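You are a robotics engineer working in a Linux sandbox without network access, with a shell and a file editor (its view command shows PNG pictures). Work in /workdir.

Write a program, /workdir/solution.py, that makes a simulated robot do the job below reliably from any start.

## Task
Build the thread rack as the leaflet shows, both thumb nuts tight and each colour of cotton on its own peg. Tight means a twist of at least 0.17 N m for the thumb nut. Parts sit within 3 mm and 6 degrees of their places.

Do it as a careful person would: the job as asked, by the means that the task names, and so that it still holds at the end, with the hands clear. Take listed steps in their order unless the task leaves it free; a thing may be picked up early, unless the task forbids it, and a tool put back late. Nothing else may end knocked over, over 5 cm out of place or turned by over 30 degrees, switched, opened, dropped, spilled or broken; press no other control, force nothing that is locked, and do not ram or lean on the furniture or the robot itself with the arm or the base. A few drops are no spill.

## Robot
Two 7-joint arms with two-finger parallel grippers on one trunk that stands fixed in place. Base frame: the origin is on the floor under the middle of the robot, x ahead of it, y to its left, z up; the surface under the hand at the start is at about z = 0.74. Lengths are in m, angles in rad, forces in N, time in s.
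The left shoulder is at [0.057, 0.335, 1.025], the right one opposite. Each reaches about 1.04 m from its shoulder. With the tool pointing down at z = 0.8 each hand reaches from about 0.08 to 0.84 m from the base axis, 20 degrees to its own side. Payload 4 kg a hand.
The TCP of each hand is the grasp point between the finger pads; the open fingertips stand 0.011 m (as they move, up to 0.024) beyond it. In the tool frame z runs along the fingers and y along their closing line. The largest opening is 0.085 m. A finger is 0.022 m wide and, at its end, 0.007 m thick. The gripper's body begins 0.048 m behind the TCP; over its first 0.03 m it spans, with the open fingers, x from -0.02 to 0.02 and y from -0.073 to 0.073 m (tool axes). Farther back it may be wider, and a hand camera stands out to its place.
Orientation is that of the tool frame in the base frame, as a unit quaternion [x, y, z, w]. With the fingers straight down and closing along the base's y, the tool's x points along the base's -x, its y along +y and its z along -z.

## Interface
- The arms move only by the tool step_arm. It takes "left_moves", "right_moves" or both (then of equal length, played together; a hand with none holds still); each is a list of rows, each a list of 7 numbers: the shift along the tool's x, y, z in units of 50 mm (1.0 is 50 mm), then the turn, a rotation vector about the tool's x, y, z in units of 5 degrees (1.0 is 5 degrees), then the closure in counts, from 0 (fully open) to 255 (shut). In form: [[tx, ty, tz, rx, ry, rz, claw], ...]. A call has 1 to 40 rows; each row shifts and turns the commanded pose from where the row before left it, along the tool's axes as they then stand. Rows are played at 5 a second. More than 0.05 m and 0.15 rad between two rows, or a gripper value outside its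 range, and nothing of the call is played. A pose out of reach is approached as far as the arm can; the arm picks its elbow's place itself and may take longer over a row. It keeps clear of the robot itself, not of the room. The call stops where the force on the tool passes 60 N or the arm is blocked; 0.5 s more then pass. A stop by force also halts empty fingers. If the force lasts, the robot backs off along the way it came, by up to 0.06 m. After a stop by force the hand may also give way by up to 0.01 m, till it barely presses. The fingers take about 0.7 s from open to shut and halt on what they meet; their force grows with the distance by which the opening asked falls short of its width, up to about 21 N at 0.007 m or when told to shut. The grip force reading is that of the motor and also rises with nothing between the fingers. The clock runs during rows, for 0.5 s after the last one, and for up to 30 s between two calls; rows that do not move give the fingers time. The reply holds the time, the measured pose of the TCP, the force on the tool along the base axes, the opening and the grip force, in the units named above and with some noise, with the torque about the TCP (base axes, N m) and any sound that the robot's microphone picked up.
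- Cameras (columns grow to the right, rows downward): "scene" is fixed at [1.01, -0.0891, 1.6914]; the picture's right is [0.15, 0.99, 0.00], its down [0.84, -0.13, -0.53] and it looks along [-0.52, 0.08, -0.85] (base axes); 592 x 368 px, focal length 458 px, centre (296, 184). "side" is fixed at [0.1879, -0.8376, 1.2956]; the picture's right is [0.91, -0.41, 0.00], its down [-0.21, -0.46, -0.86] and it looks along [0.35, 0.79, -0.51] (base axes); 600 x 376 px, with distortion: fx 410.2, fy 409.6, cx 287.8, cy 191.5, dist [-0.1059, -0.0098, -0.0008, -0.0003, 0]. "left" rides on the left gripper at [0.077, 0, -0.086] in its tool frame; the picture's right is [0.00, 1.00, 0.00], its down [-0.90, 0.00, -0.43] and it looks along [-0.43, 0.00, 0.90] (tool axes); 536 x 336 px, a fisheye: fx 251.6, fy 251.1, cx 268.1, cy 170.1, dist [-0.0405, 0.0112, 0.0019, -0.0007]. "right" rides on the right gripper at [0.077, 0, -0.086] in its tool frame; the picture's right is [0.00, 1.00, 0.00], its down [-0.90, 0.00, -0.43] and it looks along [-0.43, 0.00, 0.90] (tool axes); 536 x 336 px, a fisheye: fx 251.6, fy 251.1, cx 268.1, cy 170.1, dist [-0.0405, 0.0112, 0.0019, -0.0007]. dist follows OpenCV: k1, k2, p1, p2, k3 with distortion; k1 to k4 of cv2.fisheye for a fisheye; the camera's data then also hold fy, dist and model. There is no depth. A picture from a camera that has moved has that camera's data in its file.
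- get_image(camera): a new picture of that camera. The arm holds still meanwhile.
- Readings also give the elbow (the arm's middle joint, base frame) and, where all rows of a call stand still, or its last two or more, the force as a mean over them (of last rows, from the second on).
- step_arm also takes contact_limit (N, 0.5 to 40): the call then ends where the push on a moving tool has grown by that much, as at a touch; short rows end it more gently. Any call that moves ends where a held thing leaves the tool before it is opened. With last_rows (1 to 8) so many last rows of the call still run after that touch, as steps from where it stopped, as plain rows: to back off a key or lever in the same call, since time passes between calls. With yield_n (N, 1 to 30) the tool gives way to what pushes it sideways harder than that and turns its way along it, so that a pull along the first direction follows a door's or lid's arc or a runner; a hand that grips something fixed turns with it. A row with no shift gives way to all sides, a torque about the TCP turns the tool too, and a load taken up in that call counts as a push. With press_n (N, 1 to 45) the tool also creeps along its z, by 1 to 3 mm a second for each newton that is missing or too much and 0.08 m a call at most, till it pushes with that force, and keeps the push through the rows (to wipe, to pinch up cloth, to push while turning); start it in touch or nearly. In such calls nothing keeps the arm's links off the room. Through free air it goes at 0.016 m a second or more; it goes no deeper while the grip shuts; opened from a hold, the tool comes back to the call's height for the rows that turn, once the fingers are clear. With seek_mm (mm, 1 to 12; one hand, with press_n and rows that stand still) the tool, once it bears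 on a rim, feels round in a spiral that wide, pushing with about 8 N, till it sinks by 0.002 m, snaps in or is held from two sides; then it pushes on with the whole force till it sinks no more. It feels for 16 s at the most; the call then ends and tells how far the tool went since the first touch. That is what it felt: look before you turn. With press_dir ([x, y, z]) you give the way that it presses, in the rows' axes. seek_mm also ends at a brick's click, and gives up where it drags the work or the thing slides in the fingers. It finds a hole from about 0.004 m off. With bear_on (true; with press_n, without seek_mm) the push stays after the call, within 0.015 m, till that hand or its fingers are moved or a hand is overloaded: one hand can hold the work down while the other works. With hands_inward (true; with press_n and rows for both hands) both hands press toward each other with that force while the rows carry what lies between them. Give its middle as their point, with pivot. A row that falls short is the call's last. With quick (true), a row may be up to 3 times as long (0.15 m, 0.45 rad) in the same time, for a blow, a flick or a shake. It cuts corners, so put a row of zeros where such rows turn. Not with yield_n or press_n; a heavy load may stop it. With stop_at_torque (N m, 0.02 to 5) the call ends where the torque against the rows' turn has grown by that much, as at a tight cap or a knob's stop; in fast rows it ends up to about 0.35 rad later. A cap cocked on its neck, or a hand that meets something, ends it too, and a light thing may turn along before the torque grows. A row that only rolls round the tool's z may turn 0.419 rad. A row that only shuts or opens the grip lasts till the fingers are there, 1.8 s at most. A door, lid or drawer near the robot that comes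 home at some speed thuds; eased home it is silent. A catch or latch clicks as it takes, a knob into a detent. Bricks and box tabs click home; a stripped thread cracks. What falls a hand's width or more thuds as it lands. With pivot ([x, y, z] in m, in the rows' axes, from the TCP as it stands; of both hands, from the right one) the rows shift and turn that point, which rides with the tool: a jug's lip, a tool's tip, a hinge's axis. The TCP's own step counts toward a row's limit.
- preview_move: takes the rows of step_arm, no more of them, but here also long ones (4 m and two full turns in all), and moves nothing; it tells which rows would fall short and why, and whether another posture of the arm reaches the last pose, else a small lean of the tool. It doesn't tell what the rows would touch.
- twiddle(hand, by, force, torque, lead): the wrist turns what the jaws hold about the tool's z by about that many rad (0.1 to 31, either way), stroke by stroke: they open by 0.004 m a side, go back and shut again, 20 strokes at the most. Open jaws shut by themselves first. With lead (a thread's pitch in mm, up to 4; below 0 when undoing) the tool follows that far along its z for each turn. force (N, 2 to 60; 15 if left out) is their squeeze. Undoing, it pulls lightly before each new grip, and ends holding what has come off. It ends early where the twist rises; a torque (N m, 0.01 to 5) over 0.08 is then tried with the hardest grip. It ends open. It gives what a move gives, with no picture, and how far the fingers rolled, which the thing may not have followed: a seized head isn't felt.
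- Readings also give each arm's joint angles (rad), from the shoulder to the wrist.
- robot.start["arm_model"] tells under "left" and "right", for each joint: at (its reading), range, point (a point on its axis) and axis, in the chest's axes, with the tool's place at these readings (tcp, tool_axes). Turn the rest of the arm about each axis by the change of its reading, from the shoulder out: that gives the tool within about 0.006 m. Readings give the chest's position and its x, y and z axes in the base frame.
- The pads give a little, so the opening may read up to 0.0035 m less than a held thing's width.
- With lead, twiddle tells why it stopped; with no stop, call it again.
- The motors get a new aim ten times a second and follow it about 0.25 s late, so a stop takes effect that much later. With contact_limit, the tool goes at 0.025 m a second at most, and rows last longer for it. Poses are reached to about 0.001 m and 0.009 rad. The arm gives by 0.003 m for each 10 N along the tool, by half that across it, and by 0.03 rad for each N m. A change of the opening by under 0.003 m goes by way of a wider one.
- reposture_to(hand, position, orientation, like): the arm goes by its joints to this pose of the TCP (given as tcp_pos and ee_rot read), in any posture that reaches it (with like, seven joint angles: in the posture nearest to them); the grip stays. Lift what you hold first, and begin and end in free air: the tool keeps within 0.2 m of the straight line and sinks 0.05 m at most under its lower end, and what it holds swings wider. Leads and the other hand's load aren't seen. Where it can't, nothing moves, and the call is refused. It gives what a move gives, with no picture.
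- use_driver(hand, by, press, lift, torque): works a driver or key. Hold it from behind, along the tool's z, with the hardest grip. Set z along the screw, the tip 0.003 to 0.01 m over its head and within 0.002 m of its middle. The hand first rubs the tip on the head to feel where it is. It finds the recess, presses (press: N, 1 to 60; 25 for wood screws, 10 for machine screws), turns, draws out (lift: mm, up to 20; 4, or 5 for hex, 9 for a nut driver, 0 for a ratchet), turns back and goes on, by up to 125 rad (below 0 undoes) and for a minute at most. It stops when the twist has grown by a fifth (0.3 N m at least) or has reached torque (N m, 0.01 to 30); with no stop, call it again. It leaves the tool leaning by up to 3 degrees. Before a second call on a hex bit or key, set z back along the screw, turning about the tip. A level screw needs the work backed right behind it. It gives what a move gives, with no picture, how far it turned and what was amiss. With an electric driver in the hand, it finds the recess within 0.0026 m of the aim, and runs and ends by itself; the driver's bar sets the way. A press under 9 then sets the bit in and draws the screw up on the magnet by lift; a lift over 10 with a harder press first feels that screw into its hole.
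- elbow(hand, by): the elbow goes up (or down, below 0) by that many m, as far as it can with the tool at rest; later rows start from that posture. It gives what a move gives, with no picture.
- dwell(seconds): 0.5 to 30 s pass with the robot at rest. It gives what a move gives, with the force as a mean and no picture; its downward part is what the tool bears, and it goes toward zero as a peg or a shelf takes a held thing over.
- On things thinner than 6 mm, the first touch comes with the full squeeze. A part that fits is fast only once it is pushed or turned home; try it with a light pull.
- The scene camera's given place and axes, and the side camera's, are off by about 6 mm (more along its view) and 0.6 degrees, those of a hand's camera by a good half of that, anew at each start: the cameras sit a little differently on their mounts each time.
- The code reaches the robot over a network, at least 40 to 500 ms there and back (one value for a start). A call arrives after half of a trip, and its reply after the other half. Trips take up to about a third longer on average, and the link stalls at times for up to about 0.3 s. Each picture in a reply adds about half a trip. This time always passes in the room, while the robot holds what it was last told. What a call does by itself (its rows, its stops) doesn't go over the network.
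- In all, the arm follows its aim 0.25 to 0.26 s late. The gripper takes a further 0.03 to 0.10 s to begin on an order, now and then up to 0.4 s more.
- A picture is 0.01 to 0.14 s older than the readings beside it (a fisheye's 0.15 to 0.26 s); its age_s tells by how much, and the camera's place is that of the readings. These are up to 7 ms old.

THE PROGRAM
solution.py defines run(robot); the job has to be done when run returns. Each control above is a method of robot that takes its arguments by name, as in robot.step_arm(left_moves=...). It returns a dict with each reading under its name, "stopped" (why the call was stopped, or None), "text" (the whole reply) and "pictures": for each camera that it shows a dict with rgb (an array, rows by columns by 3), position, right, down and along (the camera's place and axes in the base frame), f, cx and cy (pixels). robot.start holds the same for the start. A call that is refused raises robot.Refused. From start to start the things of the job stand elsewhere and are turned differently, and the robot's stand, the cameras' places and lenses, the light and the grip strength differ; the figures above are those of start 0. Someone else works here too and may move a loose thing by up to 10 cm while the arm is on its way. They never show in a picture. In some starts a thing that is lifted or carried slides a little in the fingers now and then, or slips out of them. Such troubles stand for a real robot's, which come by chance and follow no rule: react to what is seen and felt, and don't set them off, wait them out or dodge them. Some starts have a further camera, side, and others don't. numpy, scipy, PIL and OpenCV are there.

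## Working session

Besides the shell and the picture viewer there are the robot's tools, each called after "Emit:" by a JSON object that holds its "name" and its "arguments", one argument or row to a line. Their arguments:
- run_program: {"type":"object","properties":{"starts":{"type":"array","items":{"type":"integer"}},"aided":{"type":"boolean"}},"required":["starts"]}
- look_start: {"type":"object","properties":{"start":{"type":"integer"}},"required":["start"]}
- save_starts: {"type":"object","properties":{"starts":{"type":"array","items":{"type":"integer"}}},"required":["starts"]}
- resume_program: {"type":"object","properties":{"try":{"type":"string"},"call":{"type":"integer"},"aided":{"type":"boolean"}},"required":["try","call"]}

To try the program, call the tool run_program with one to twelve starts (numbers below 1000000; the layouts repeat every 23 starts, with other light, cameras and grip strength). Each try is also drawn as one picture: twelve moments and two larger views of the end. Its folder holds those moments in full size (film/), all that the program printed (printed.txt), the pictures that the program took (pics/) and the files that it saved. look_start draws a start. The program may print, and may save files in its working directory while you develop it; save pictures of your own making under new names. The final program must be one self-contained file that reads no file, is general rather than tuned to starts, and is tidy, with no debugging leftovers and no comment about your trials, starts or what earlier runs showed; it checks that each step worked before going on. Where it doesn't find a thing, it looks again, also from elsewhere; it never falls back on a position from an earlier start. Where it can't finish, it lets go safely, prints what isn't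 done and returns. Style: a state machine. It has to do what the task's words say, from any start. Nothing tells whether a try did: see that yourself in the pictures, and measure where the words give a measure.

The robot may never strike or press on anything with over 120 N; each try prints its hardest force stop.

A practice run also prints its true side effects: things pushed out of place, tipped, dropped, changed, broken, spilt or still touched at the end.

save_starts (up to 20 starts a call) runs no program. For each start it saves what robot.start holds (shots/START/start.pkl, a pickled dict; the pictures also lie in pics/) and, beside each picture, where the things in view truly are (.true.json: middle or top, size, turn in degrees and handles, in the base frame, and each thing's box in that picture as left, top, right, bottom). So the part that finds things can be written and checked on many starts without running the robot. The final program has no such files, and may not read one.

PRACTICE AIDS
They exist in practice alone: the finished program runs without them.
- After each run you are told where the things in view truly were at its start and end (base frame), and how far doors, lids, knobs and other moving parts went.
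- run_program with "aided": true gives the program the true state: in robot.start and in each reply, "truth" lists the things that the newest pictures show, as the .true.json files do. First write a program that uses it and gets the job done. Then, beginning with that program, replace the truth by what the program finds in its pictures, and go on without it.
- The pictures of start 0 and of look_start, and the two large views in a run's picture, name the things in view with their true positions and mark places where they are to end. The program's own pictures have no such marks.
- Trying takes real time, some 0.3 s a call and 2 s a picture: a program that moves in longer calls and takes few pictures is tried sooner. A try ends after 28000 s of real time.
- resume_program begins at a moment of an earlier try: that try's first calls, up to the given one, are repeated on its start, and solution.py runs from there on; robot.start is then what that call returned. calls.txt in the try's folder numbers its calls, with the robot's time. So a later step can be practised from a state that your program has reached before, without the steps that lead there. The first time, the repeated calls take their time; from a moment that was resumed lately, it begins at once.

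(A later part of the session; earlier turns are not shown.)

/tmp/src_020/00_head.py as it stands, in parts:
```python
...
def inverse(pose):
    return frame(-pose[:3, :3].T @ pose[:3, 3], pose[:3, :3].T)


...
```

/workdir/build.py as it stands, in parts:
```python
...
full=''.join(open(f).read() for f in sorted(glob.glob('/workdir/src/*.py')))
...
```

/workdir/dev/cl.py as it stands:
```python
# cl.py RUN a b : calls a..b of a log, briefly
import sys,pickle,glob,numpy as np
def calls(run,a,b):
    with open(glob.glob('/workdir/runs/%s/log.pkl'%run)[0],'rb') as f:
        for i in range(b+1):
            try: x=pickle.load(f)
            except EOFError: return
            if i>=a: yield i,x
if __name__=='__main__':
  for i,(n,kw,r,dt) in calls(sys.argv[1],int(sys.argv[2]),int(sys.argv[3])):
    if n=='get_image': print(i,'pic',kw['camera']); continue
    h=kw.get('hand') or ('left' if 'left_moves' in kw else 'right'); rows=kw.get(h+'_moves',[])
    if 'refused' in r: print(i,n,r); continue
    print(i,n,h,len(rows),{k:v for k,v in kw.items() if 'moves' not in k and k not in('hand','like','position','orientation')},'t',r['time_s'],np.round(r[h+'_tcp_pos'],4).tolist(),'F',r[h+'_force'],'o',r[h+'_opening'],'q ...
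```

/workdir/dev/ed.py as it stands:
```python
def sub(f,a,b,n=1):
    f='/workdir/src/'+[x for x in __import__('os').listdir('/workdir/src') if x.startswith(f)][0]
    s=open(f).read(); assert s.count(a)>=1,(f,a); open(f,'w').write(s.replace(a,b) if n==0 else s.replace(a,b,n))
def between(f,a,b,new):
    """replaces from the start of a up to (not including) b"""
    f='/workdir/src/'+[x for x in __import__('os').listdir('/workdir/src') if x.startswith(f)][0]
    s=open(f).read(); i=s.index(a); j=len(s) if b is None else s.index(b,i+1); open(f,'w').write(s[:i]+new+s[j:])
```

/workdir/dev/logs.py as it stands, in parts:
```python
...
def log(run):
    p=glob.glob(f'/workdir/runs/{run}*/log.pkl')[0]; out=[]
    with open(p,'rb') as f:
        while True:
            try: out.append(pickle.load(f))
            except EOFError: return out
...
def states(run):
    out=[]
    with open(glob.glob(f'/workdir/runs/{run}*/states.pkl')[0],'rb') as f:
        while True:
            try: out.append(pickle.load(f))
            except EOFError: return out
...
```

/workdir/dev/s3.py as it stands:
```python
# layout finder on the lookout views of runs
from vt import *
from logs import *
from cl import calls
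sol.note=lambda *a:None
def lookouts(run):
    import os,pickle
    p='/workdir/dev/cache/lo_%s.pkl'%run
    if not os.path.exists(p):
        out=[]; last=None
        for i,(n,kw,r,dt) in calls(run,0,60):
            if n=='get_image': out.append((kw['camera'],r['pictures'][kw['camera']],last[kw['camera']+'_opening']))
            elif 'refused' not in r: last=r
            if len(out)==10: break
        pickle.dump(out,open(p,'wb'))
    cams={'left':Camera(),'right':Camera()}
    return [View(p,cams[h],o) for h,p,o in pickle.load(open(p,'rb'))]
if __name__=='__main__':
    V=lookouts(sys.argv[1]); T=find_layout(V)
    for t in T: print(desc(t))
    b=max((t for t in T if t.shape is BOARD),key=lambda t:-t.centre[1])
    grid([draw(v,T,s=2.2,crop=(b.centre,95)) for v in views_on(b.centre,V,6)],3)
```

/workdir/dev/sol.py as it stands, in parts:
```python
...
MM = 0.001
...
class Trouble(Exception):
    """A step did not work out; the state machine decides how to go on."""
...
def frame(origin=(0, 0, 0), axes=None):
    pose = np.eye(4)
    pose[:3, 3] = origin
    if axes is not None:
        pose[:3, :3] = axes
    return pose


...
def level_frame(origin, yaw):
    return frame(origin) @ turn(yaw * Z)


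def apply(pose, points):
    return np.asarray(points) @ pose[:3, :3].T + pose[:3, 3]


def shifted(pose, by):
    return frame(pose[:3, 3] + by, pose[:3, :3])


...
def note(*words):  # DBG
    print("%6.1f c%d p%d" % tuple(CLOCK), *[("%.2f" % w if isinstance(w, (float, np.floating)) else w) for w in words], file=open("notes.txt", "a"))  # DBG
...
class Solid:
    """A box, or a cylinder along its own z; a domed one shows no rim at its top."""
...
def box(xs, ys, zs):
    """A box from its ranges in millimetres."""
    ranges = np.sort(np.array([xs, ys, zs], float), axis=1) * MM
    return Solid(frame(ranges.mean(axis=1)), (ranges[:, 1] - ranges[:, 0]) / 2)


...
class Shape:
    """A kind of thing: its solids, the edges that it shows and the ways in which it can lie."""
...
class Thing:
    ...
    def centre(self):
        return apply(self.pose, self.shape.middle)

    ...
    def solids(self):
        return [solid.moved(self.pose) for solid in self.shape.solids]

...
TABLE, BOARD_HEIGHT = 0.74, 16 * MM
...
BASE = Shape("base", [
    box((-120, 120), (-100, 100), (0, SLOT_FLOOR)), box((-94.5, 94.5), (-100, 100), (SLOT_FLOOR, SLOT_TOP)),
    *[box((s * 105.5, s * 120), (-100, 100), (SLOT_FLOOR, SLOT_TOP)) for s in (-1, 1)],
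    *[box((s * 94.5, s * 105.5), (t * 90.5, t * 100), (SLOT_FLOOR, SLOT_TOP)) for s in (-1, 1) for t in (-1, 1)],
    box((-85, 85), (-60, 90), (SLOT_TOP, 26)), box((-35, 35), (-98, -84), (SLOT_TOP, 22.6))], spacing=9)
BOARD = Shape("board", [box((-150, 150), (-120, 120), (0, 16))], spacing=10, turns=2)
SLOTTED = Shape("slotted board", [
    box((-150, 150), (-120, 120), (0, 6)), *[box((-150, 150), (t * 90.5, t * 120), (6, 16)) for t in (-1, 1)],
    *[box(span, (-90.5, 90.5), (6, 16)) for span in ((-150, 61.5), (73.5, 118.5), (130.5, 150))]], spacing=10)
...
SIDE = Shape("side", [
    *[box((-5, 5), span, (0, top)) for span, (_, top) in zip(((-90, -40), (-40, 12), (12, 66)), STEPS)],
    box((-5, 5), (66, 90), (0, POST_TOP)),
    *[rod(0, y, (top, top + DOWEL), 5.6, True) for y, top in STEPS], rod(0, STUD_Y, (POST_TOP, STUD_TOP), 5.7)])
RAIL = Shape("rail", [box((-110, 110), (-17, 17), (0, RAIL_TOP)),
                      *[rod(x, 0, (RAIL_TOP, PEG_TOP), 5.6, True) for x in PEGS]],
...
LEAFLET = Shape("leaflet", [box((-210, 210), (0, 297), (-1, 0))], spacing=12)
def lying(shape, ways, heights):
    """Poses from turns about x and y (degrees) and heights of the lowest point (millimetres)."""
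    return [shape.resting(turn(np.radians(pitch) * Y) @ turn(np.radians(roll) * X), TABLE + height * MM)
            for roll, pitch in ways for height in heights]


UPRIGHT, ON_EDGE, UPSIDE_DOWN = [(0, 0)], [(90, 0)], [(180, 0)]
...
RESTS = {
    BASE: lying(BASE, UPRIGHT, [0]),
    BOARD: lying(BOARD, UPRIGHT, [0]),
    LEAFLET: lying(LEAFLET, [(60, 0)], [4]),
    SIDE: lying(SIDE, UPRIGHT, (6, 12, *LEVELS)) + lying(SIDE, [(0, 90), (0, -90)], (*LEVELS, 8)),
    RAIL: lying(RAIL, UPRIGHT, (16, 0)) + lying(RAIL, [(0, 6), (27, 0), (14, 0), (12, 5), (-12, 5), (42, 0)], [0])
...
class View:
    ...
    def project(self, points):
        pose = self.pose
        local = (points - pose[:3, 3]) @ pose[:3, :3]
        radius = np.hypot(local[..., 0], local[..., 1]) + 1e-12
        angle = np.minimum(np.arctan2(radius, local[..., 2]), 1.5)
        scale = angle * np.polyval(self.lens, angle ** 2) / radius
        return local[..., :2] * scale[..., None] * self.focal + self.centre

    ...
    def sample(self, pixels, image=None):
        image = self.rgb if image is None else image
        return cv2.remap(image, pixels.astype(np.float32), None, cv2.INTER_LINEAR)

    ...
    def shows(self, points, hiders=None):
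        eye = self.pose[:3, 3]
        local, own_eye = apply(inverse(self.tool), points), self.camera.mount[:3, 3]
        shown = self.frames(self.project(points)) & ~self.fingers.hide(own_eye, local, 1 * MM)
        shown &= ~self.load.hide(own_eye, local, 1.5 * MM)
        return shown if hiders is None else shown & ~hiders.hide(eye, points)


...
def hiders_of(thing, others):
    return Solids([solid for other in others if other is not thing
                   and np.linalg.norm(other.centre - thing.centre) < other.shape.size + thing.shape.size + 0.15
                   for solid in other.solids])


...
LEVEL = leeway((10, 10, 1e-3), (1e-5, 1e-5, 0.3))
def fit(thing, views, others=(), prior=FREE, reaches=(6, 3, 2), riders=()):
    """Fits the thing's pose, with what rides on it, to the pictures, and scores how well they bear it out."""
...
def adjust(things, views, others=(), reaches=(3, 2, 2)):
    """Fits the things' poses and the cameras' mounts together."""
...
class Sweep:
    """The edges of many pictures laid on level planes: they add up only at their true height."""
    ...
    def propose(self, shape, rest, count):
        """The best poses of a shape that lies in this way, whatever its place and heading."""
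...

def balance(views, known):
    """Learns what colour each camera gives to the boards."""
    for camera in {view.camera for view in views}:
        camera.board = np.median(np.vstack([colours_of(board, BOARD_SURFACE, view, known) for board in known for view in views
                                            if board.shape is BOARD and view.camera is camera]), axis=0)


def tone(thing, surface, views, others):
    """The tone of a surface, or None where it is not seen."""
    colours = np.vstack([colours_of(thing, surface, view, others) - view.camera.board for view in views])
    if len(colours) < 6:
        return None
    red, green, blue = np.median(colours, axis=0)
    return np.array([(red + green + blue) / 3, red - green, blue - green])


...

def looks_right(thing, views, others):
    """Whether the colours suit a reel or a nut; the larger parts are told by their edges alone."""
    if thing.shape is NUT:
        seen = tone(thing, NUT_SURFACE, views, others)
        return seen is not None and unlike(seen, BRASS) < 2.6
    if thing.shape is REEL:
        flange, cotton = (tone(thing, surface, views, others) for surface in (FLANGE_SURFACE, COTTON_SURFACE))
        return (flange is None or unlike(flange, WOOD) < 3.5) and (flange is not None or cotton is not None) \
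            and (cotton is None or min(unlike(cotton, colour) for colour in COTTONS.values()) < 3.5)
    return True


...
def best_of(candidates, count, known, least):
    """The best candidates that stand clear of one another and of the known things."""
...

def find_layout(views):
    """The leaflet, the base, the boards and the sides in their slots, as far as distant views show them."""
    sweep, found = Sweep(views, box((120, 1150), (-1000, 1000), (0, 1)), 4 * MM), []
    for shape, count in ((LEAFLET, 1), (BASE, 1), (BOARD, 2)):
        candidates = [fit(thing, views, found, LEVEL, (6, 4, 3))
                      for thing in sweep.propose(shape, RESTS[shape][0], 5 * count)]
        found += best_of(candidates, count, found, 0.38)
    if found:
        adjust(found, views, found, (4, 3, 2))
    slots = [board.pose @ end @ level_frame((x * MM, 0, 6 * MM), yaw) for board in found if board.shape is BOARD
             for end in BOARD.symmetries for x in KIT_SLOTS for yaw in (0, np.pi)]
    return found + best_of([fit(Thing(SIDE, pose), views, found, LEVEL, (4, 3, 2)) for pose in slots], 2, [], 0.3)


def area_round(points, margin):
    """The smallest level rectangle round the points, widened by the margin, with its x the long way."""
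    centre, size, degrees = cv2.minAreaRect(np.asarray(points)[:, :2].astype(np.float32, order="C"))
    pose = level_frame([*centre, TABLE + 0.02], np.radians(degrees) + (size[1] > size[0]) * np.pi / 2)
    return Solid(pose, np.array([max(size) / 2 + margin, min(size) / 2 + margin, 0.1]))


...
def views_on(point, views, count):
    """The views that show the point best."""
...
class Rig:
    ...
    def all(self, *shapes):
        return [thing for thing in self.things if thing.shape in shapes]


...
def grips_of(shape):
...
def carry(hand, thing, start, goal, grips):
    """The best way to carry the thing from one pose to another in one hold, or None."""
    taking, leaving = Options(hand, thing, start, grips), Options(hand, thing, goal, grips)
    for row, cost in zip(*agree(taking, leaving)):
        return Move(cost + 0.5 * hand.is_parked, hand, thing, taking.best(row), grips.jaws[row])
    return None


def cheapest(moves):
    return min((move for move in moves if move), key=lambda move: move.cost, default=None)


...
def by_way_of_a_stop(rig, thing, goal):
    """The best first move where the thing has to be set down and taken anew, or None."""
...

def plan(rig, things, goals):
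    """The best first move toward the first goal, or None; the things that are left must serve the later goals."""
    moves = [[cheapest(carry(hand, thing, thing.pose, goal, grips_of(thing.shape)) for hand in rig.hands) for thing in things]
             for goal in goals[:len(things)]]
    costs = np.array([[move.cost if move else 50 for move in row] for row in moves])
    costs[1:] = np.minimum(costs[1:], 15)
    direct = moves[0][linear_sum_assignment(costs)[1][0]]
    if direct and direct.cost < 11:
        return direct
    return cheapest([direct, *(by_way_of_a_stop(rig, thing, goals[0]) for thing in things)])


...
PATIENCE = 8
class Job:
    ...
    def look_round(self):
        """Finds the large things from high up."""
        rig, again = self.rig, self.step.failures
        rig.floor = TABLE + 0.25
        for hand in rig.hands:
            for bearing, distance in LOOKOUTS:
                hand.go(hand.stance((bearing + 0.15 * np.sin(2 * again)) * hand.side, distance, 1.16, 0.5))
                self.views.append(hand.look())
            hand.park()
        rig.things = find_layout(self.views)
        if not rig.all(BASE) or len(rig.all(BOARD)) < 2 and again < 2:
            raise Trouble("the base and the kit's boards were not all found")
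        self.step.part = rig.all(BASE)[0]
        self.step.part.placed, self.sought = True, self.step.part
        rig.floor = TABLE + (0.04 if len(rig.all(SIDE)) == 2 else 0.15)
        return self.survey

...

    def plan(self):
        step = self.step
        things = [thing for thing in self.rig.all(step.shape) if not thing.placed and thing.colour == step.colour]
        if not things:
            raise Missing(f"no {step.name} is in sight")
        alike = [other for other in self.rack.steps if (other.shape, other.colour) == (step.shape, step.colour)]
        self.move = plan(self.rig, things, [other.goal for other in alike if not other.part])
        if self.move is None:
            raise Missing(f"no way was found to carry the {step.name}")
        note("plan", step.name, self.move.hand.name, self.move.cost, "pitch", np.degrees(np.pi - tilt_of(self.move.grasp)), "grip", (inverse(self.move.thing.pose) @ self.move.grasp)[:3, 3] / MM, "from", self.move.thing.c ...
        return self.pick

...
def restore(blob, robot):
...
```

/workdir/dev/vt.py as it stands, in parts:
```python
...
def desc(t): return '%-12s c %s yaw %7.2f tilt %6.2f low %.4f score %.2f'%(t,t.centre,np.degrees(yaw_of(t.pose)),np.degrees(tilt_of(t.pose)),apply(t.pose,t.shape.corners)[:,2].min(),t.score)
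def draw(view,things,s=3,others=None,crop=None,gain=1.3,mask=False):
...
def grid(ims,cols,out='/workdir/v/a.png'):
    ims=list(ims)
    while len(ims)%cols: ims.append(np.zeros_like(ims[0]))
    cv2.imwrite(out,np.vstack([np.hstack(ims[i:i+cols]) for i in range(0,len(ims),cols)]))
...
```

```bash
cd /workdir/dev && cat > e25.py <<'E'
from ed import *
sub('20_','RAIL = Shape("rail"','''SIDES = Shape("sides in their slots", [Solid(shifted(solid.pose, (x - np.mean(KIT_SLOTS)) * MM * X), solid.half, solid.round, solid.domed)
                                       for x in KIT_SLOTS for solid in SIDE.solids], spacing=9)
RAIL = Shape("rail"''')
sub('20_','    SIDE: lying(SIDE, UPRIGHT, (6, 12','    SIDES: lying(SIDES, UPRIGHT, [6]),\n    SIDE: lying(SIDE, UPRIGHT, (6, 12')
sub('33_','def balance(','''def framing(board, views, others):
    """Up to 1 where one colour lies all along the inside of the board's outline and nowhere outside of it."""
    ring = np.array([point for at in np.linspace(-0.9, 0.9, 10) for point in ((at, 1), (at, -1), (1, at), (-1, at))])
    inner, outer = (apply(board.pose, np.c_[ring * (BOARD.solids[0].half[:2] + margin), np.full(len(ring), BOARD_HEIGHT)])
                    for margin in (-12 * MM, 12 * MM))
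    hiders, marks = hiders_of(board, others), [np.zeros(20)]
    for view in views:
        shown = view.shows(inner, hiders) & view.shows(outer, hiders)
        if shown.sum() >= 10:
            inside, outside = (tones(np.log(view.sample(view.project(points[shown])[None])[0] + 8.0)) for points in (inner, outer))
            usual = np.median(inside, axis=0)
            marks.append(np.exp(-unlike(inside, usual) ** 2 / 2) - np.exp(-unlike(outside, usual) ** 2 / 2))
    return np.concatenate(marks).mean()


def balance(''')
between('33_','    if len(colours) < 6:','def looks_right','''    return tones(np.median(colours, axis=0)) if len(colours) >= 6 else None


''')
sub('33_','def framing(','''def tones(colours):
    return colours @ np.array([[1 / 3, 1, 0], [1 / 3, -1, -1], [1 / 3, 0, 1]])


def unlike(one, other):
    return np.linalg.norm((np.array(one) - other) / [0.3, 0.12, 0.12], axis=-1)


def framing(''')
between('34_','def find_layout','def area_round','''def find_boards(sweep, known):
    """The kit's two boards; the one with the slots is half hidden, so the sides that stand in it point the way."""
    def fitted(things, others):
        return [fit(thing, sweep.views, others, LEVEL, (6, 4, 3)) for thing in things]

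    sides = best_of(fitted(sweep.propose(SIDES, RESTS[SIDES][0], 12), known), 1, known, 0.25)
    under = [Thing(BOARD, pair.pose @ end @ frame(-np.array([np.mean(KIT_SLOTS), 0, 6]) * MM))
             for pair in sides for end in BOARD.symmetries]
    boards = fitted(under + sweep.propose(BOARD, RESTS[BOARD][0], 20), known + sides)
    for board in boards:
        board.score += framing(board, sweep.views, known + sides)
    for board in under:
        board.score += sides[0].score
    note("boards", [(round(board.score, 2), (board.centre[:2] / MM).astype(int).tolist()) for board in sorted(boards, key=lambda board: -board.score)[:6]])  # DBG
    return best_of(boards, 2, known, 0.55)


def find_layout(views):
    """The leaflet, the base, the boards and the sides in their slots, as far as distant views show them."""
    sweep, found = Sweep(views, box((120, 1150), (-1000, 1000), (0, 1)), 4 * MM), []
    for shape in (LEAFLET, BASE):
        found += best_of([fit(thing, views, found, LEVEL, (6, 4, 3)) for thing in sweep.propose(shape, RESTS[shape][0], 6)],
                         1, found, 0.38)
    found += find_boards(sweep, found)
    if found:
        adjust(found, views, found, (4, 3, 2))
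    slots = [board.pose @ end @ level_frame((x * MM, 0, 6 * MM), yaw) for board in found if board.shape is BOARD
             for end in BOARD.symmetries for x in KIT_SLOTS for yaw in (0, np.pi)]
    return found + best_of([fit(Thing(SIDE, pose), views, found, LEVEL, (4, 3, 2)) for pose in slots], 2, [], 0.3)


''')
E
python3 e25.py && cd .. && python3 build.py --log --nosol && cd dev && cat > s7.py <<'E'
from s3 import *
out=[]
sol.note=lambda *a:out.append(a)
for d in sorted(glob.glob('/workdir/runs/02[02]_*')+glob.glob('/workdir/runs/019_*'))[int(sys.argv[1])::2]:
    run=d.split('/')[-1]; V=lookouts(run); out.clear()
    job=sol.restore([s for s in states(run) if s[1]=='choose'][0][3],None)
    t0=time.time(); T=find_layout(V); t1=time.time()
    ref=job.rig.all(BOARD,SLOTTED,SIDE,BASE,LEAFLET)
    e=lambda t:min(np.linalg.norm(t.centre-r.centre) for r in ref)/MM
    print(run,'%.1fs'%(t1-t0),' '.join('%s %.2f/%.0f'%(t.shape.name[:2],t.score,e(t)) for t in T),[s for s,_ in out[0][1]],flush=True)
E
(python3 s7.py 0 > /tmp/a0 2>&1 & python3 s7.py 1 > /tmp/a1 2>&1; wait); sort /tmp/a0 /tmp/a1 | sed 's/np.float64//g;s/[()]//g' | cut -c1-200
```

```text
019_start23 13.6s le 0.54/0 ba 0.54/1 bo 1.49/1 bo 1.37/1 si 0.58/1 si 0.55/1 [1.49, 1.37, 1.04, 0.92, 0.85, 0.79]
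019_start24 13.9s le 0.53/0 ba 0.50/2 bo 1.47/3 bo 1.18/1 si 0.50/3 si 0.47/3 [1.47, 1.18, 1.06, 0.98, 0.84, 0.81]
019_start29 11.4s le 0.57/0 ba 0.57/1 bo 1.82/1 bo 1.26/1 si 0.62/1 si 0.61/1 [1.82, 1.35, 1.26, 1.16, 0.88, 0.83]
019_start31 10.9s le 0.61/0 ba 0.52/1 bo 1.50/2 bo 1.18/0 si 0.59/1 si 0.58/1 [1.5, 1.18, 0.98, 0.79, 0.77, 0.77]
019_start32 11.9s le 0.64/0 ba 0.52/1 bo 1.65/1 bo 1.32/1 si 0.51/1 si 0.51/1 [1.65, 1.32, 1.23, 1.12, 0.94, 0.85]
019_start35 10.5s le 0.61/0 ba 0.56/1 bo 1.68/1 bo 1.37/1 si 0.59/1 si 0.59/1 [1.68, 1.37, 1.28, 1.19, 0.92, 0.87]
019_start39 10.4s le 0.52/0 ba 0.52/1 bo 1.27/102 bo 1.27/0 [1.27, 1.27, 1.25, 0.9, 0.84, 0.83]
019_start40 9.9s le 0.59/0 ba 0.56/1 bo 1.38/1 bo 1.27/1 si 0.48/1 si 0.48/1 [1.38, 1.27, 0.93, 0.93, 0.91, 0.82]
019_start41 10.6s le 0.62/0 ba 0.55/1 bo 1.51/1 bo 1.27/1 si 0.57/1 si 0.56/1 [1.51, 1.27, 1.09, 1.01, 0.96, 0.96]
019_start42 10.3s le 0.63/0 ba 0.54/1 bo 1.71/1 bo 1.28/1 si 0.62/2 si 0.58/2 [1.71, 1.28, 1.27, 1.12, 0.95, 0.95]
019_start44 9.4s le 0.66/0 ba 0.55/0 bo 1.34/1 bo 1.27/1 si 0.60/1 si 0.59/0 [1.34, 1.27, 0.94, 0.84, 0.75, 0.73]
019_start45 11.0s le 0.54/0 ba 0.48/2 bo 1.42/2 bo 1.20/2 si 0.49/2 si 0.47/2 [1.42, 1.2, 1.13, 1.06, 0.92, 0.83]
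020_start25 10.9s le 0.69/0 ba 0.58/1 bo 1.39/1 bo 1.31/1 si 0.60/1 si 0.58/1 [1.39, 1.31, 1.16, 1.03, 0.9, 0.82]
020_start26 9.9s le 0.53/0 ba 0.47/1 bo 1.57/1 bo 1.16/1 si 0.65/1 si 0.64/1 [1.57, 1.16, 1.0, 0.89, 0.84, 0.76]
020_start27 11.1s le 0.73/0 ba 0.67/1 bo 1.99/1 bo 1.52/0 si 0.54/1 si 0.52/1 [1.99, 1.52, 1.5, 1.26, 1.2, 0.89]
020_start28 11.3s le 0.71/0 ba 0.54/1 bo 1.90/0 bo 1.17/1 si 0.58/1 si 0.57/1 [1.9, 1.41, 1.36, 1.17, 0.8, 0.79]
020_start30 10.0s le 0.51/0 ba 0.46/1 bo 1.47/2 bo 0.95/1 si 0.61/3 si 0.61/3 [1.47, 0.95, 0.93, 0.79, 0.79, 0.75]
020_start33 10.6s le 0.52/0 ba 0.53/0 bo 1.74/1 bo 1.27/0 si 0.56/1 si 0.55/1 [1.74, 1.3, 1.27, 1.13, 1.0, 0.84]
020_start34 11.7s le 0.55/0 ba 0.52/0 bo 1.39/1 bo 1.12/1 si 0.54/0 si 0.52/0 [1.39, 1.13, 1.12, 0.96, 0.81, 0.8]
020_start36 11.6s le 0.64/0 ba 0.56/1 bo 1.29/1 bo 1.23/1 si 0.59/1 si 0.56/1 [1.29, 1.23, 1.18, 0.9, 0.89, 0.87]
020_start37 13.1s le 0.59/1 ba 0.50/1 bo 1.49/1 bo 1.13/1 si 0.53/1 si 0.53/1 [1.49, 1.19, 1.13, 0.81, 0.77, 0.69]
020_start38 14.3s le 0.66/0 ba 0.48/0 bo 1.23/1 bo 1.22/0 si 0.60/1 si 0.58/1 [1.23, 1.22, 0.89, 0.88, 0.88, 0.83]
020_start43 13.2s le 0.69/0 ba 0.57/1 bo 1.38/1 bo 1.29/1 si 0.53/1 si 0.52/1 [1.38, 1.29, 0.97, 0.96, 0.93, 0.79]
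020_start62 12.2s le 0.65/0 ba 0.45/0 bo 1.20/0 bo 1.15/0 si 0.50/0 si 0.50/1 [1.2, 1.15, 1.05, 0.88, 0.78, 0.72]
022_start46 12.0s le 0.64/0 ba 0.63/0 bo 1.58/1 bo 1.46/0 si 0.57/1 si 0.55/1 [1.58, 1.46, 1.12, 0.97, 0.75, 0.73]
022_start47 11.0s le 0.59/0 ba 0.61/1 bo 1.79/0 bo 1.40/1 si 0.54/0 si 0.52/0 [1.79, 1.4, 1.31, 1.06, 0.96, 0.88]
022_start50 11.7s le 0.65/0 ba 0.57/0 bo 1.72/0 bo 1.38/0 si 0.56/0 si 0.53/0 [1.72, 1.38, 1.33, 1.15, 1.14, 0.85]
022_start55 11.6s le 0.56/0 ba 0.50/1 bo 1.62/2 bo 1.30/1 si 0.58/2 si 0.58/2 [1.62, 1.3, 1.23, 1.22, 0.96, 0.79]
022_start57 10.4s le 0.65/0 ba 0.52/1 bo 1.22/36 bo 1.09/82 si 0.58/57 si 0.57/1 [1.22, 1.09, 1.08, 0.89, 0.78, 0.65]
022_start58 10.9s le 0.65/0 ba 0.48/0 bo 1.38/0 bo 1.15/1 si 0.62/1 si 0.59/1 [1.38, 1.19, 1.15, 0.84, 0.83, 0.8]
022_start60 11.7s le 0.67/0 ba 0.64/1 bo 1.86/1 bo 1.42/0 si 0.54/1 si 0.53/1 [1.86, 1.42, 1.4, 1.2, 0.94, 0.83]
022_start63 10.9s le 0.48/0 ba 0.50/1 bo 1.36/1 bo 1.21/1 si 0.62/1 si 0.60/1 [1.36, 1.21, 0.85, 0.84, 0.83, 0.76]
022_start64 10.8s le 0.66/0 ba 0.51/1 bo 1.41/1 bo 1.01/1 si 0.61/1 si 0.61/2 [1.41, 1.01, 0.87, 0.76, 0.69, 0.67]
022_start67 9.6s le 0.62/0 ba 0.55/2 bo 1.34/3 bo 1.20/2 si 0.58/3 si 0.54/2 [1.34, 1.2, 0.87, 0.83, 0.79, 0.79]
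022_start68 11.0s le 0.43/0 ba 0.43/2 bo 1.41/2 bo 1.15/2 si 0.59/2 si 0.54/2 [1.41, 1.15, 1.03, 0.91, 0.88, 0.8]
022_start85 11.9s le 0.62/0 ba 0.60/1 bo 1.41/72 bo 1.25/0 si 0.63/56 si 0.60/2 [1.41, 1.25, 0.99, 0.88, 0.81, 0.8]
```

```bash
cd /workdir/dev && cat > s8.py <<'E'
from s3 import *
run=sys.argv[1]; V=lookouts(run)
job=sol.restore([s for s in states(run) if s[1]=='choose'][0][3],None); true=np.mean([t.centre for t in job.rig.all(SIDE)],axis=0); print(true,[desc(t) for t in job.rig.all(SIDE,SLOTTED)])
sweep=Sweep(V, box((120, 1150), (-1000, 1000), (0, 1)), 4 * MM)
for t in sweep.propose(SIDES,RESTS[SIDES][0],20):
    c=t.centre; fit(t,V,job.rig.all(BASE,LEAFLET),LEVEL,(6,4,3)); print(c,desc(t),t.seen)
E
python3 s8.py 019_start39 | cut -c1-400
```

```text
[ 0.9949 -0.0632  0.8366] ['slotted board c [ 0.9198 -0.123   0.748 ] yaw   38.69 tilt   0.00 low 0.7400 score 0.44', 'side         c [ 0.9726 -0.0809  0.8366] yaw -141.00 tilt   0.44 low 0.7459 score 0.48', 'side         c [ 1.0173 -0.0455  0.8366] yaw -141.10 tilt   0.44 low 0.7459 score 0.47']
[ 0.999  -0.06    0.8365] sides in their slots c [ 0.9985 -0.0622  0.8365] yaw -141.98 tilt   0.00 low 0.7460 score 0.35 2102
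[0.339  0.188  0.8365] sides in their slots c [0.3335 0.1884 0.8365] yaw -140.25 tilt   0.00 low 0.7460 score 0.16 1539
[ 0.783  -0.252   0.8365] sides in their slots c [ 0.7892 -0.258   0.8365] yaw -136.01 tilt   0.00 low 0.7460 score 0.16 2894
[0.611  0.196  0.8365] sides in their slots c [0.6074 0.1936 0.8365] yaw  -44.30 tilt   0.00 low 0.7460 score 0.14 2949
[ 0.799  -0.272   0.8365] sides in their slots c [ 0.7964 -0.2649  0.8365] yaw -135.97 tilt   0.00 low 0.7460 score 0.16 2856
[ 1.011  -0.084   0.8365] sides in their slots c [ 1.0178 -0.0826  0.8365] yaw   37.32 tilt   0.00 low 0.7460 score 0.24 1840
[ 0.883  -0.136   0.8365] sides in their slots c [ 0.8938 -0.1415  0.8365] yaw -136.09 tilt   0.00 low 0.7460 score 0.18 2813
[ 0.743  -0.212   0.8365] sides in their slots c [ 0.7424 -0.2119  0.8365] yaw -134.46 tilt   0.00 low 0.7460 score 0.16 3066
[0.623  0.212  0.8365] sides in their slots c [0.6261 0.2109 0.8365] yaw  134.61 tilt   0.00 low 0.7460 score 0.15 2871
[ 0.823  -0.292   0.8365] sides in their slots c [ 0.8267 -0.2961  0.8365] yaw   43.39 tilt   0.00 low 0.7460 score 0.14 2658
[ 0.907  -0.164   0.8365] sides in their slots c [ 0.9049 -0.1545  0.8365] yaw -142.96 tilt   0.00 low 0.7460 score 0.20 2717
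[ 0.863  -0.34    0.8365] sides in their slots c [ 0.8724 -0.3442  0.8365] yaw   43.60 tilt   0.00 low 0.7460 score 0.14 2346
[0.375  0.152  0.8365] sides in their slots c [0.3732 0.1564 0.8365] yaw -134.32 tilt   0.00 low 0.7460 score 0.14 1733
[ 0.851  -0.324   0.8365] sides in their slots c [ 0.8511 -0.3216  0.8365] yaw   43.56 tilt   0.00 low 0.7460 score 0.15 2498
[ 0.919  -0.184   0.8365] sides in their slots c [ 0.9294 -0.182   0.8365] yaw   38.50 tilt   0.00 low 0.7460 score 0.20 2372
[ 0.955  -0.1     0.8365] sides in their slots c [ 0.9547 -0.0984  0.8365] yaw -141.51 tilt   0.00 low 0.7460 score 0.26 2434
[ 0.887  -0.364   0.8365] sides in their slots c [ 0.8877 -0.3597  0.8365] yaw   43.72 tilt   0.00 low 0.7460 score 0.13 2274
[0.403  0.128  0.8365] sides in their slots c [0.4043 0.1219 0.8365] yaw   43.10 tilt   0.00 low 0.7460 score 0.14 1648
[ 0.963  -0.12    0.8365] sides in their slots c [ 0.969  -0.1153  0.8365] yaw -143.17 tilt   0.00 low 0.7460 score 0.24 2288
[0.415  0.112  0.8365] sides in their slots c [0.4092 0.1217 0.8365] yaw -134.14 tilt   0.00 low 0.7460 score 0.13 1870
```

```bash
cd /workdir/dev && cat > s9.py <<'E'
from s3 import *
run=sys.argv[1]; V=lookouts(run)
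sol.note=print
T=find_layout(V)
for t in T: print(desc(t))
b=max((t for t in T if t.shape is BOARD),key=lambda t:-t.centre[1])
grid([draw(v,T,s=2.0,crop=(b.centre,105)) for v in views_on(b.centre,V,6)],3)
E
python3 s9.py 019_start39 | sed 's/np.float64//g' | cut -c1-400
```

```text
boards [((1.27), [1059, -12]), ((1.27), [492, 284]), ((1.25), [922, -122]), ((0.9), [922, -122]), ((0.84), [455, 247]), ((0.83), [723, 174])]
leaflet      c [0.9228 0.2859 0.8766] yaw  -46.38 tilt  59.80 low 0.7473 score 0.52
base         c [0.7084 0.1183 0.753 ] yaw  -41.05 tilt   0.00 low 0.7400 score 0.52
board        c [ 1.0553 -0.0127  0.748 ] yaw -141.02 tilt   0.00 low 0.7400 score 1.27
board        c [0.4878 0.2836 0.748 ] yaw   45.14 tilt   0.00 low 0.7400 score 1.27
```

View /workdir/v/a.png

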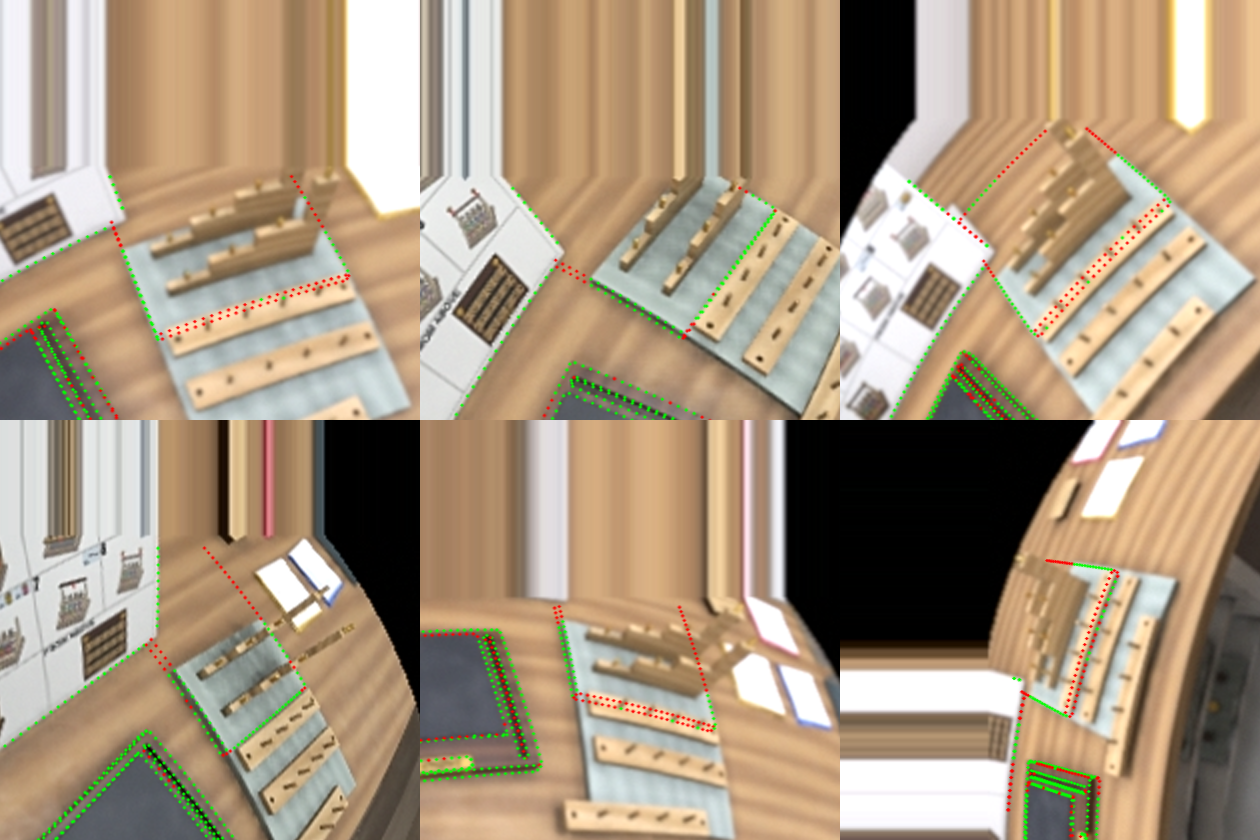

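```bash
cd /workdir/dev && cat > e26.py <<'E'
from ed import *
between('34_','    under = [Thing(BOARD','    boards = fitted','''    under = [Thing(BOARD, pair.pose @ inverse(level_frame(np.array([np.mean(KIT_SLOTS), 0, 6]) * MM, np.pi))) for pair in sides]
''')
sub('80_','''        if not rig.all(BASE) or len(rig.all(BOARD)) < 2 and again < 2:
            raise Trouble("the base and the kit's boards were not all found")''','''        if not rig.all(BASE) or len(rig.all(BOARD, SIDE)) < 4 and again < 2:
            raise Trouble("the base, the kit's boards and the sides were not all found")''')
sub('80_','''    def plan(self):
        step = self.step
''','''    def plan(self):
        step = self.step
        if step.failures > PATIENCE:
            return self.finish
''')
between('60_','def plan(',None,'''def plan(rig, things, goals):
    """The best first move toward the first goal, or None; the things that are left must serve the later goals."""
    moves = [[cheapest(carry(hand, thing, thing.pose, goal, grips_of(thing.shape)) for hand in rig.hands) for thing in things]
             for goal in goals[:len(things)]]
    costs = np.array([[move.cost if move else 50 for move in row] for row in moves])
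    costs[1:] = np.minimum(costs[1:], 15)
    easy = [move if move and move.cost < 11 else None for move in moves[0]]
    return (easy[linear_sum_assignment(costs)[1][0]] or cheapest(easy)
            or cheapest([*moves[0], *(by_way_of_a_stop(rig, thing, goals[0]) for thing in things)]))
''')
E
python3 e26.py && cd .. && python3 build.py --log --nosol && cd dev && python3 s9.py 019_start39 | sed 's/np.float64//g' | cut -c1-400; grep -n "plan \|TROUBLE" ../runs/022_start50/notes.txt | grep nut | cut -c1-200 | head -20
```

```text
boards [((1.27), [492, 284]), ((1.25), [922, -122]), ((0.9), [922, -122]), ((0.84), [455, 247]), ((0.83), [723, 174]), ((0.81), [804, 91])]
leaflet      c [0.9226 0.2861 0.8766] yaw  -46.35 tilt  59.82 low 0.7475 score 0.52
base         c [0.7083 0.1185 0.753 ] yaw  -41.03 tilt   0.00 low 0.7400 score 0.52
board        c [0.4876 0.2837 0.748 ] yaw   45.14 tilt   0.00 low 0.7400 score 1.27
board        c [ 0.9202 -0.1216  0.748 ] yaw   38.87 tilt   0.00 low 0.7400 score 1.25
side         c [ 0.9728 -0.0789  0.8365] yaw -141.36 tilt   0.00 low 0.7460 score 0.48
side         c [ 1.0171 -0.0434  0.8365] yaw -141.37 tilt   0.00 low 0.7460 score 0.47
650: 956.2 c562 p208 == plan left thumb nut cpu 73
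651: 956.2 c562 p208 plan left thumb nut left 9.29 pitch 30.00 grip [-1.8  6.8 31.2] from [794.3  79.2 748.6] stop [ 543.4 -109.2  740. ]
661:1010.2 c575 p212 == plan left thumb nut cpu 102
662:1010.2 c575 p212 plan left thumb nut left 7.31 pitch 0.00 grip [-0.   0.  30.2] from [ 541.5 -109.9  748.7] stop [ 543.4 -109.2  740. ]
672:1059.5 c588 p216 == plan left thumb nut cpu 132
673:1059.5 c588 p216 plan left thumb nut left 7.29 pitch 0.00 grip [ 0.  -0.  30.2] from [ 543.6 -110.2  748.6] stop [618.4 149.4 756. ]
683:1108.8 c601 p220 == plan left thumb nut cpu 167
684:1108.8 c601 p220 plan left thumb nut left 7.27 pitch 0.00 grip [-0.   0.  30.2] from [620.3 149.9 764.6] stop [ 543.4 -109.2  740. ]
694:1148.3 c613 p224 == plan left thumb nut cpu 187
695:1148.3 c613 p224 plan left thumb nut left 7.29 pitch 0.00 grip [ 0.   0.  30.2] from [ 546.1 -110.2  748.6] stop [618.4 149.4 756. ]
705:1199.3 c626 p228 == plan left thumb nut cpu 219
706:1199.3 c626 p228 plan left thumb nut left 7.27 pitch 0.00 grip [-0.  -0.  30.2] from [619.  149.1 764.6] stop [ 543.4 -109.2  740. ]
716:1239.7 c639 p232 == plan left thumb nut cpu 240
717:1239.7 c639 p232 plan left thumb nut left 7.29 pitch 0.00 grip [-0.  -0.  30.2] from [ 543.4 -109.6  748.6] stop [618.4 149.4 756. ]
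727:1289.3 c652 p236 == plan left thumb nut cpu 270
728:1289.3 c652 p236 plan left thumb nut left 7.27 pitch 0.00 grip [ 0.   0.  30.2] from [619.4 149.2 764.6] stop [ 543.4 -109.2  740. ]
738:1332.8 c665 p240 == plan left thumb nut cpu 294
739:1332.8 c665 p240 plan left thumb nut left 7.29 pitch 0.00 grip [-0.   0.  30.2] from [ 544.7 -109.3  748.6] stop [618.4 149.4 756. ]
749:1383.0 c678 p244 == plan left thumb nut cpu 324
750:1383.0 c678 p244 plan left thumb nut left 7.27 pitch 0.00 grip [ 0.   0.  30.2] from [619.2 148.8 764.6] stop [ 543.4 -109.2  740. ]
```

```bash
cd /workdir && grep -n "TROUBLE\|== plan\| plan \|shut \|down \|confirm\|found\|lower\|hold " runs/022_start60/notes.txt | awk '$1+0>0' | sed -n '/left thumb nut/,$p' | cut -c1-220 | sed 's/np.float64//g' | head -90
```

```text
624: 896.4 c536 p200 == plan left thumb nut cpu 69
625: 896.4 c536 p200 plan left thumb nut left 3.26 pitch 0.00 grip [ 0.   0.  30.2] from [387.7 457.5 748.6] stop None
627: 903.2 c539 p201 confirm thumb nut 0.40 0.40 42 [ 0.  -0.6  0.   0.   0.   0. ]
628: 906.1 c540 p201 down None [ 0.1  1.4 -0.1 -0.  -0.   0. ] [ 0.3 -0.2  0.1]
629: 907.2 c541 p201 shut 24.50 [-0.3 -0.1  0.1]
630: 909.4 c542 p201 TROUBLE the thumb nut did not come up
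633: 926.2 c557 p208 confirm thumb nut 0.50 0.49 137 [ 0.5  0.1 -0.  -0.   0.   0. ]
635: 926.2 c557 p208 found thumb nut 1 []
637:1002.9 c617 p236 confirm thumb nut 0.51 0.51 163 [ 0.2  0.2 -0.  -0.   0.   0. ]
639:1002.9 c617 p236 found thumb nut 1 [(0.42, [371, 440, 752], 87)]
641:1002.9 c617 p236 == plan left thumb nut cpu 82
642:1002.9 c617 p236 plan left thumb nut left 4.06 pitch 0.00 grip [ 0.  -0.  30.2] from [587.8 383.8 764.6] stop None
644:1022.3 c621 p237 confirm thumb nut 0.60 0.60 42 [-0.7 -0.6  0.   0.   0.  -0. ]
645:1025.2 c622 p237 down None [ 0.6 -0.9  0.5  0.1 -0.2  0.1] [-0.3  0.1  0. ]
646:1026.7 c623 p237 shut 24.00 [-0.   0.3  0.2]
647:1029.0 c624 p237 TROUBLE the thumb nut did not come up
651:1045.5 c640 p244 found thumb nut 1 [(0.54, [585, 383, 764], 0)]
653:1045.5 c640 p244 == plan left thumb nut cpu 87
654:1045.5 c640 p244 plan left thumb nut left 4.10 pitch 0.00 grip [ 0.   0.  30.2] from [585.3 383.8 764.6] stop None
656:1055.3 c643 p245 confirm thumb nut 0.57 0.57 42 [ 0.9  0.7  0.  -0.   0.   0. ]
657:1058.2 c644 p245 down None [-0.  -1.3 -0.2 -0.   0.1 -0.1] [0.9 1.  0.6]
658:1059.2 c645 p245 shut 24.70 [-0.1 -0.2  0.1]
659:1061.4 c646 p245 TROUBLE the thumb nut did not come up
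663:1077.6 c662 p252 found thumb nut 1 [(0.53, [587, 383, 764], 0)]
665:1077.6 c662 p252 == plan left thumb nut cpu 91
666:1077.6 c662 p252 plan left thumb nut left 4.44 pitch 0.00 grip [-0.   0.  32.2] from [587.7 383.7 764.6] stop None
668:1086.7 c665 p253 confirm thumb nut 0.47 0.48 42 [ 0.4 -0.4 -0.   0.   0.   0. ]
669:1089.6 c666 p253 down None [-0.7  0.4  0.6 -0.2 -0.  -0. ] [ 0.  -0.4 -1.4]
670:1090.8 c667 p253 shut 24.80 [-0.1  0.   0.2]
671:1093.1 c669 p254 hold thumb nut firm 0.40 24 [-0.1  0.2  0.  -0.  -0.   0. ] loose 0.40 24 [-0.1  0.2  0.  -0.  -0.   0. ]
673:1097.1 c672 p255 hold thumb nut firm 0.41 24 [-0.2  0.2  0.  -0.1 -0.   0. ] loose 0.41 24 [-0.2  0.2  0.  -0.1 -0.   0. ]
676:1099.4 c674 p256 hold thumb nut firm 0.43 24 [-0.1  0.3  0.  -0.  -0.   0. ] loose 0.43 24 [-0.1  0.3  0.  -0.  -0.   0. ]
679:1104.7 c677 p257 hold thumb nut firm 0.49 24 [-0.1  0.2  0.  -0.  -0.   0. ] loose 0.49 24 [-0.1  0.2  0.  -0.  -0.   0. ]
694:1120.8 c685 p259 down None [ 1.   0.2  0.5  0.1  0.1 -0. ] [ 0.1 -0.1 -0.2]
695:1120.8 c685 p259 == run_down left thumb nut cpu 94
711:1218.7 c709 p259 == plan right thumb nut cpu 95
712:1218.7 c709 p259 plan right thumb nut left 8.42 pitch 2.71 grip [ 10.7 -10.7  15.5] from [371.5 440.8 752.9] stop None
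714:1224.2 c712 p260 confirm thumb nut 0.46 0.46 89 [ 1.   0.8 -0.   0.  -0.   0.1]
715:1226.9 c713 p260 down stopped in row 9 (left hand): the force on the tool changed by as much as was asked; the commanded pose now lies on the row's line, as far along as the tool got [ 0.8 -0.8 -4.2 -0.2  0.2  0.2] [
716:1226.9 c713 p260 shut 30.40 [-0.3  0.1  0. ]
717:1229.9 c715 p260 TROUBLE the thumb nut could not be grasped
720:1244.7 c729 p267 found thumb nut 1 [(0.45, [371, 441, 752], 89)]
722:1244.7 c729 p267 == plan right thumb nut cpu 97
723:1244.7 c729 p267 plan right thumb nut left 11.31 pitch 0.65 grip [ 10.7 -10.7  19. ] from [371.6 441.6 752.1] stop None
725:1262.4 c732 p268 confirm thumb nut 0.53 0.54 52 [ 0.7  0.5  0.  -0.   0.  -0.3]
726:1265.2 c733 p268 down stopped in row 10 (left hand): the force on the tool changed by as much as was asked; the commanded pose now lies on the row's line, as far along as the tool got [ 0.8 -0.5 -5.8  0.3 -0.1  0.1] 
727:1265.2 c733 p268 shut 30.40 [-0.3 -1.3  0.7]
728:1268.2 c735 p268 TROUBLE the thumb nut could not be grasped
731:1283.9 c749 p275 found thumb nut 1 [(0.47, [371, 441, 751], 88)]
733:1283.9 c749 p275 == plan right thumb nut cpu 108
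734:1283.9 c749 p275 plan right thumb nut left 18.70 pitch 1.21 grip [ 10.7 -10.7  20.5] from [371.4 441.3 751.7] stop None
736:1299.1 c752 p276 confirm thumb nut 0.50 0.51 52 [ 1.2  1.   0.  -0.   0.  -0.3]
737:1301.9 c753 p276 down stopped in row 9 (left hand): the force on the tool changed by as much as was asked; the commanded pose now lies on the row's line, as far along as the tool got [ 0.1 -0.5 -6.3  0.1 -0.2 -0.1] [
738:1301.9 c753 p276 shut 30.40 [ 0.1 -0.2  0.2]
739:1304.9 c755 p276 TROUBLE the thumb nut could not be grasped
742:1320.4 c769 p283 found thumb nut 1 [(0.44, [371, 441, 752], 90)]
744:1320.4 c769 p283 == plan right thumb nut cpu 118
745:1320.4 c769 p283 plan right thumb nut right 22.39 pitch 30.33 grip [ 11.1 -11.1  25.1] from [371.8 441.7 752.8] stop None
747:1342.3 c773 p284 confirm thumb nut 0.39 0.39 74 [ 0.1 -0.7  0.   0.  -0.  -0. ]
748:1345.1 c774 p284 down stopped in row 9 (right hand): the force on the tool changed by as much as was asked; the commanded pose now lies on the row's line, as far along as the tool got [ 1.7 -0.5 -5.2 -0.1 -0.3 -0.1] 
749:1345.1 c774 p284 shut 30.20 [ 0.2 -1.   0.6]
750:1348.0 c776 p284 TROUBLE the thumb nut could not be grasped
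753:1372.6 c791 p291 found thumb nut 1 [(0.48, [372, 440, 752], 88)]
755:1372.6 c791 p291 == plan right thumb nut cpu 127
756:1372.6 c791 p291 plan right thumb nut right 29.49 pitch 43.49 grip [ 9.3 -9.3 30.2] from [372.  440.8 753. ] stop None
758:1411.4 c796 p292 confirm thumb nut 0.49 0.52 42 [ 0.5  0.5  0.  -0.   0.  -0.5]
759:1414.3 c797 p292 down stopped in row 10 (right hand): the force on the tool changed by as much as was asked; the commanded pose now lies on the row's line, as far along as the tool got [-3.9 -0.  -5.2 -0.2 -0.3 -0.1]
760:1414.3 c797 p292 shut 30.20 [-0.3  0.   1. ]
761:1417.2 c799 p292 TROUBLE the thumb nut could not be grasped
764:1445.7 c815 p299 found thumb nut 1 [(0.47, [371, 441, 752], 88)]
766:1445.7 c815 p299 == plan right thumb nut cpu 151
767:1445.7 c815 p299 plan right thumb nut right 36.48 pitch 43.21 grip [ 9.3 -9.3 30.2] from [371.7 441.2 752.5] stop None
769:1484.8 c819 p300 confirm thumb nut 0.42 0.41 48 [ 0.8 -0.8 -0.   0.  -0.   0.1]
770:1487.7 c820 p300 down stopped in row 10 (right hand): the force on the tool changed by as much as was asked; the commanded pose now lies on the row's line, as far along as the tool got [ 5.3 -0.2 -4.   0.1 -0.1 -0.2]
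771:1487.7 c820 p300 shut 30.20 [0.  0.  0.9]
772:1490.6 c822 p300 TROUBLE the thumb nut could not be grasped
775:1515.3 c837 p307 found thumb nut 1 [(0.51, [371, 441, 752], 88)]
777:1515.3 c837 p307 == plan right thumb nut cpu 177
778:1515.3 c837 p307 plan right thumb nut left 37.35 pitch 1.42 grip [ 10.7 -10.7  20.5] from [371.7 441.3 752.4] stop None
780:1551.0 c840 p308 confirm thumb nut 0.47 0.48 52 [ 0.8  1.2  0.   0.  -0.  -0.6]
781:1553.7 c841 p308 down stopped in row 9 (left hand): the force on the tool changed by as much as was asked; the commanded pose now lies on the row's line, as far along as the tool got [-1.  -0.8 -5.7 -0.1  0.1 -0.2] [
782:1553.7 c841 p308 shut 30.40 [-0.7  0.5  0.7]
783:1556.6 c843 p308 TROUBLE the thumb nut could not be grasped
786:1572.2 c857 p315 found thumb nut 1 [(0.47, [371, 441, 751], 88)]
788:1572.2 c857 p315 == plan right thumb nut cpu 210
789:1572.2 c857 p315 plan right thumb nut left 42.07 pitch 1.16 grip [ 10.7 -10.7  20.5] from [371.5 441.4 751.4] stop None
791:1602.2 c860 p316 confirm thumb nut 0.44 0.45 52 [ 0.3  0.8  0.  -0.   0.  -0.4]
792:1604.8 c861 p316 down stopped in row 9 (left hand): the force on the tool changed by as much as was asked; the commanded pose now lies on the row's line, as far along as the tool got [ 0.8 -0.8 -5.9  0.1  0.  -0. ] [
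793:1604.8 c861 p316 shut 30.40 [-1.  -0.3  1.3]
794:1607.8 c863 p316 TROUBLE the thumb nut could not be grasped
```

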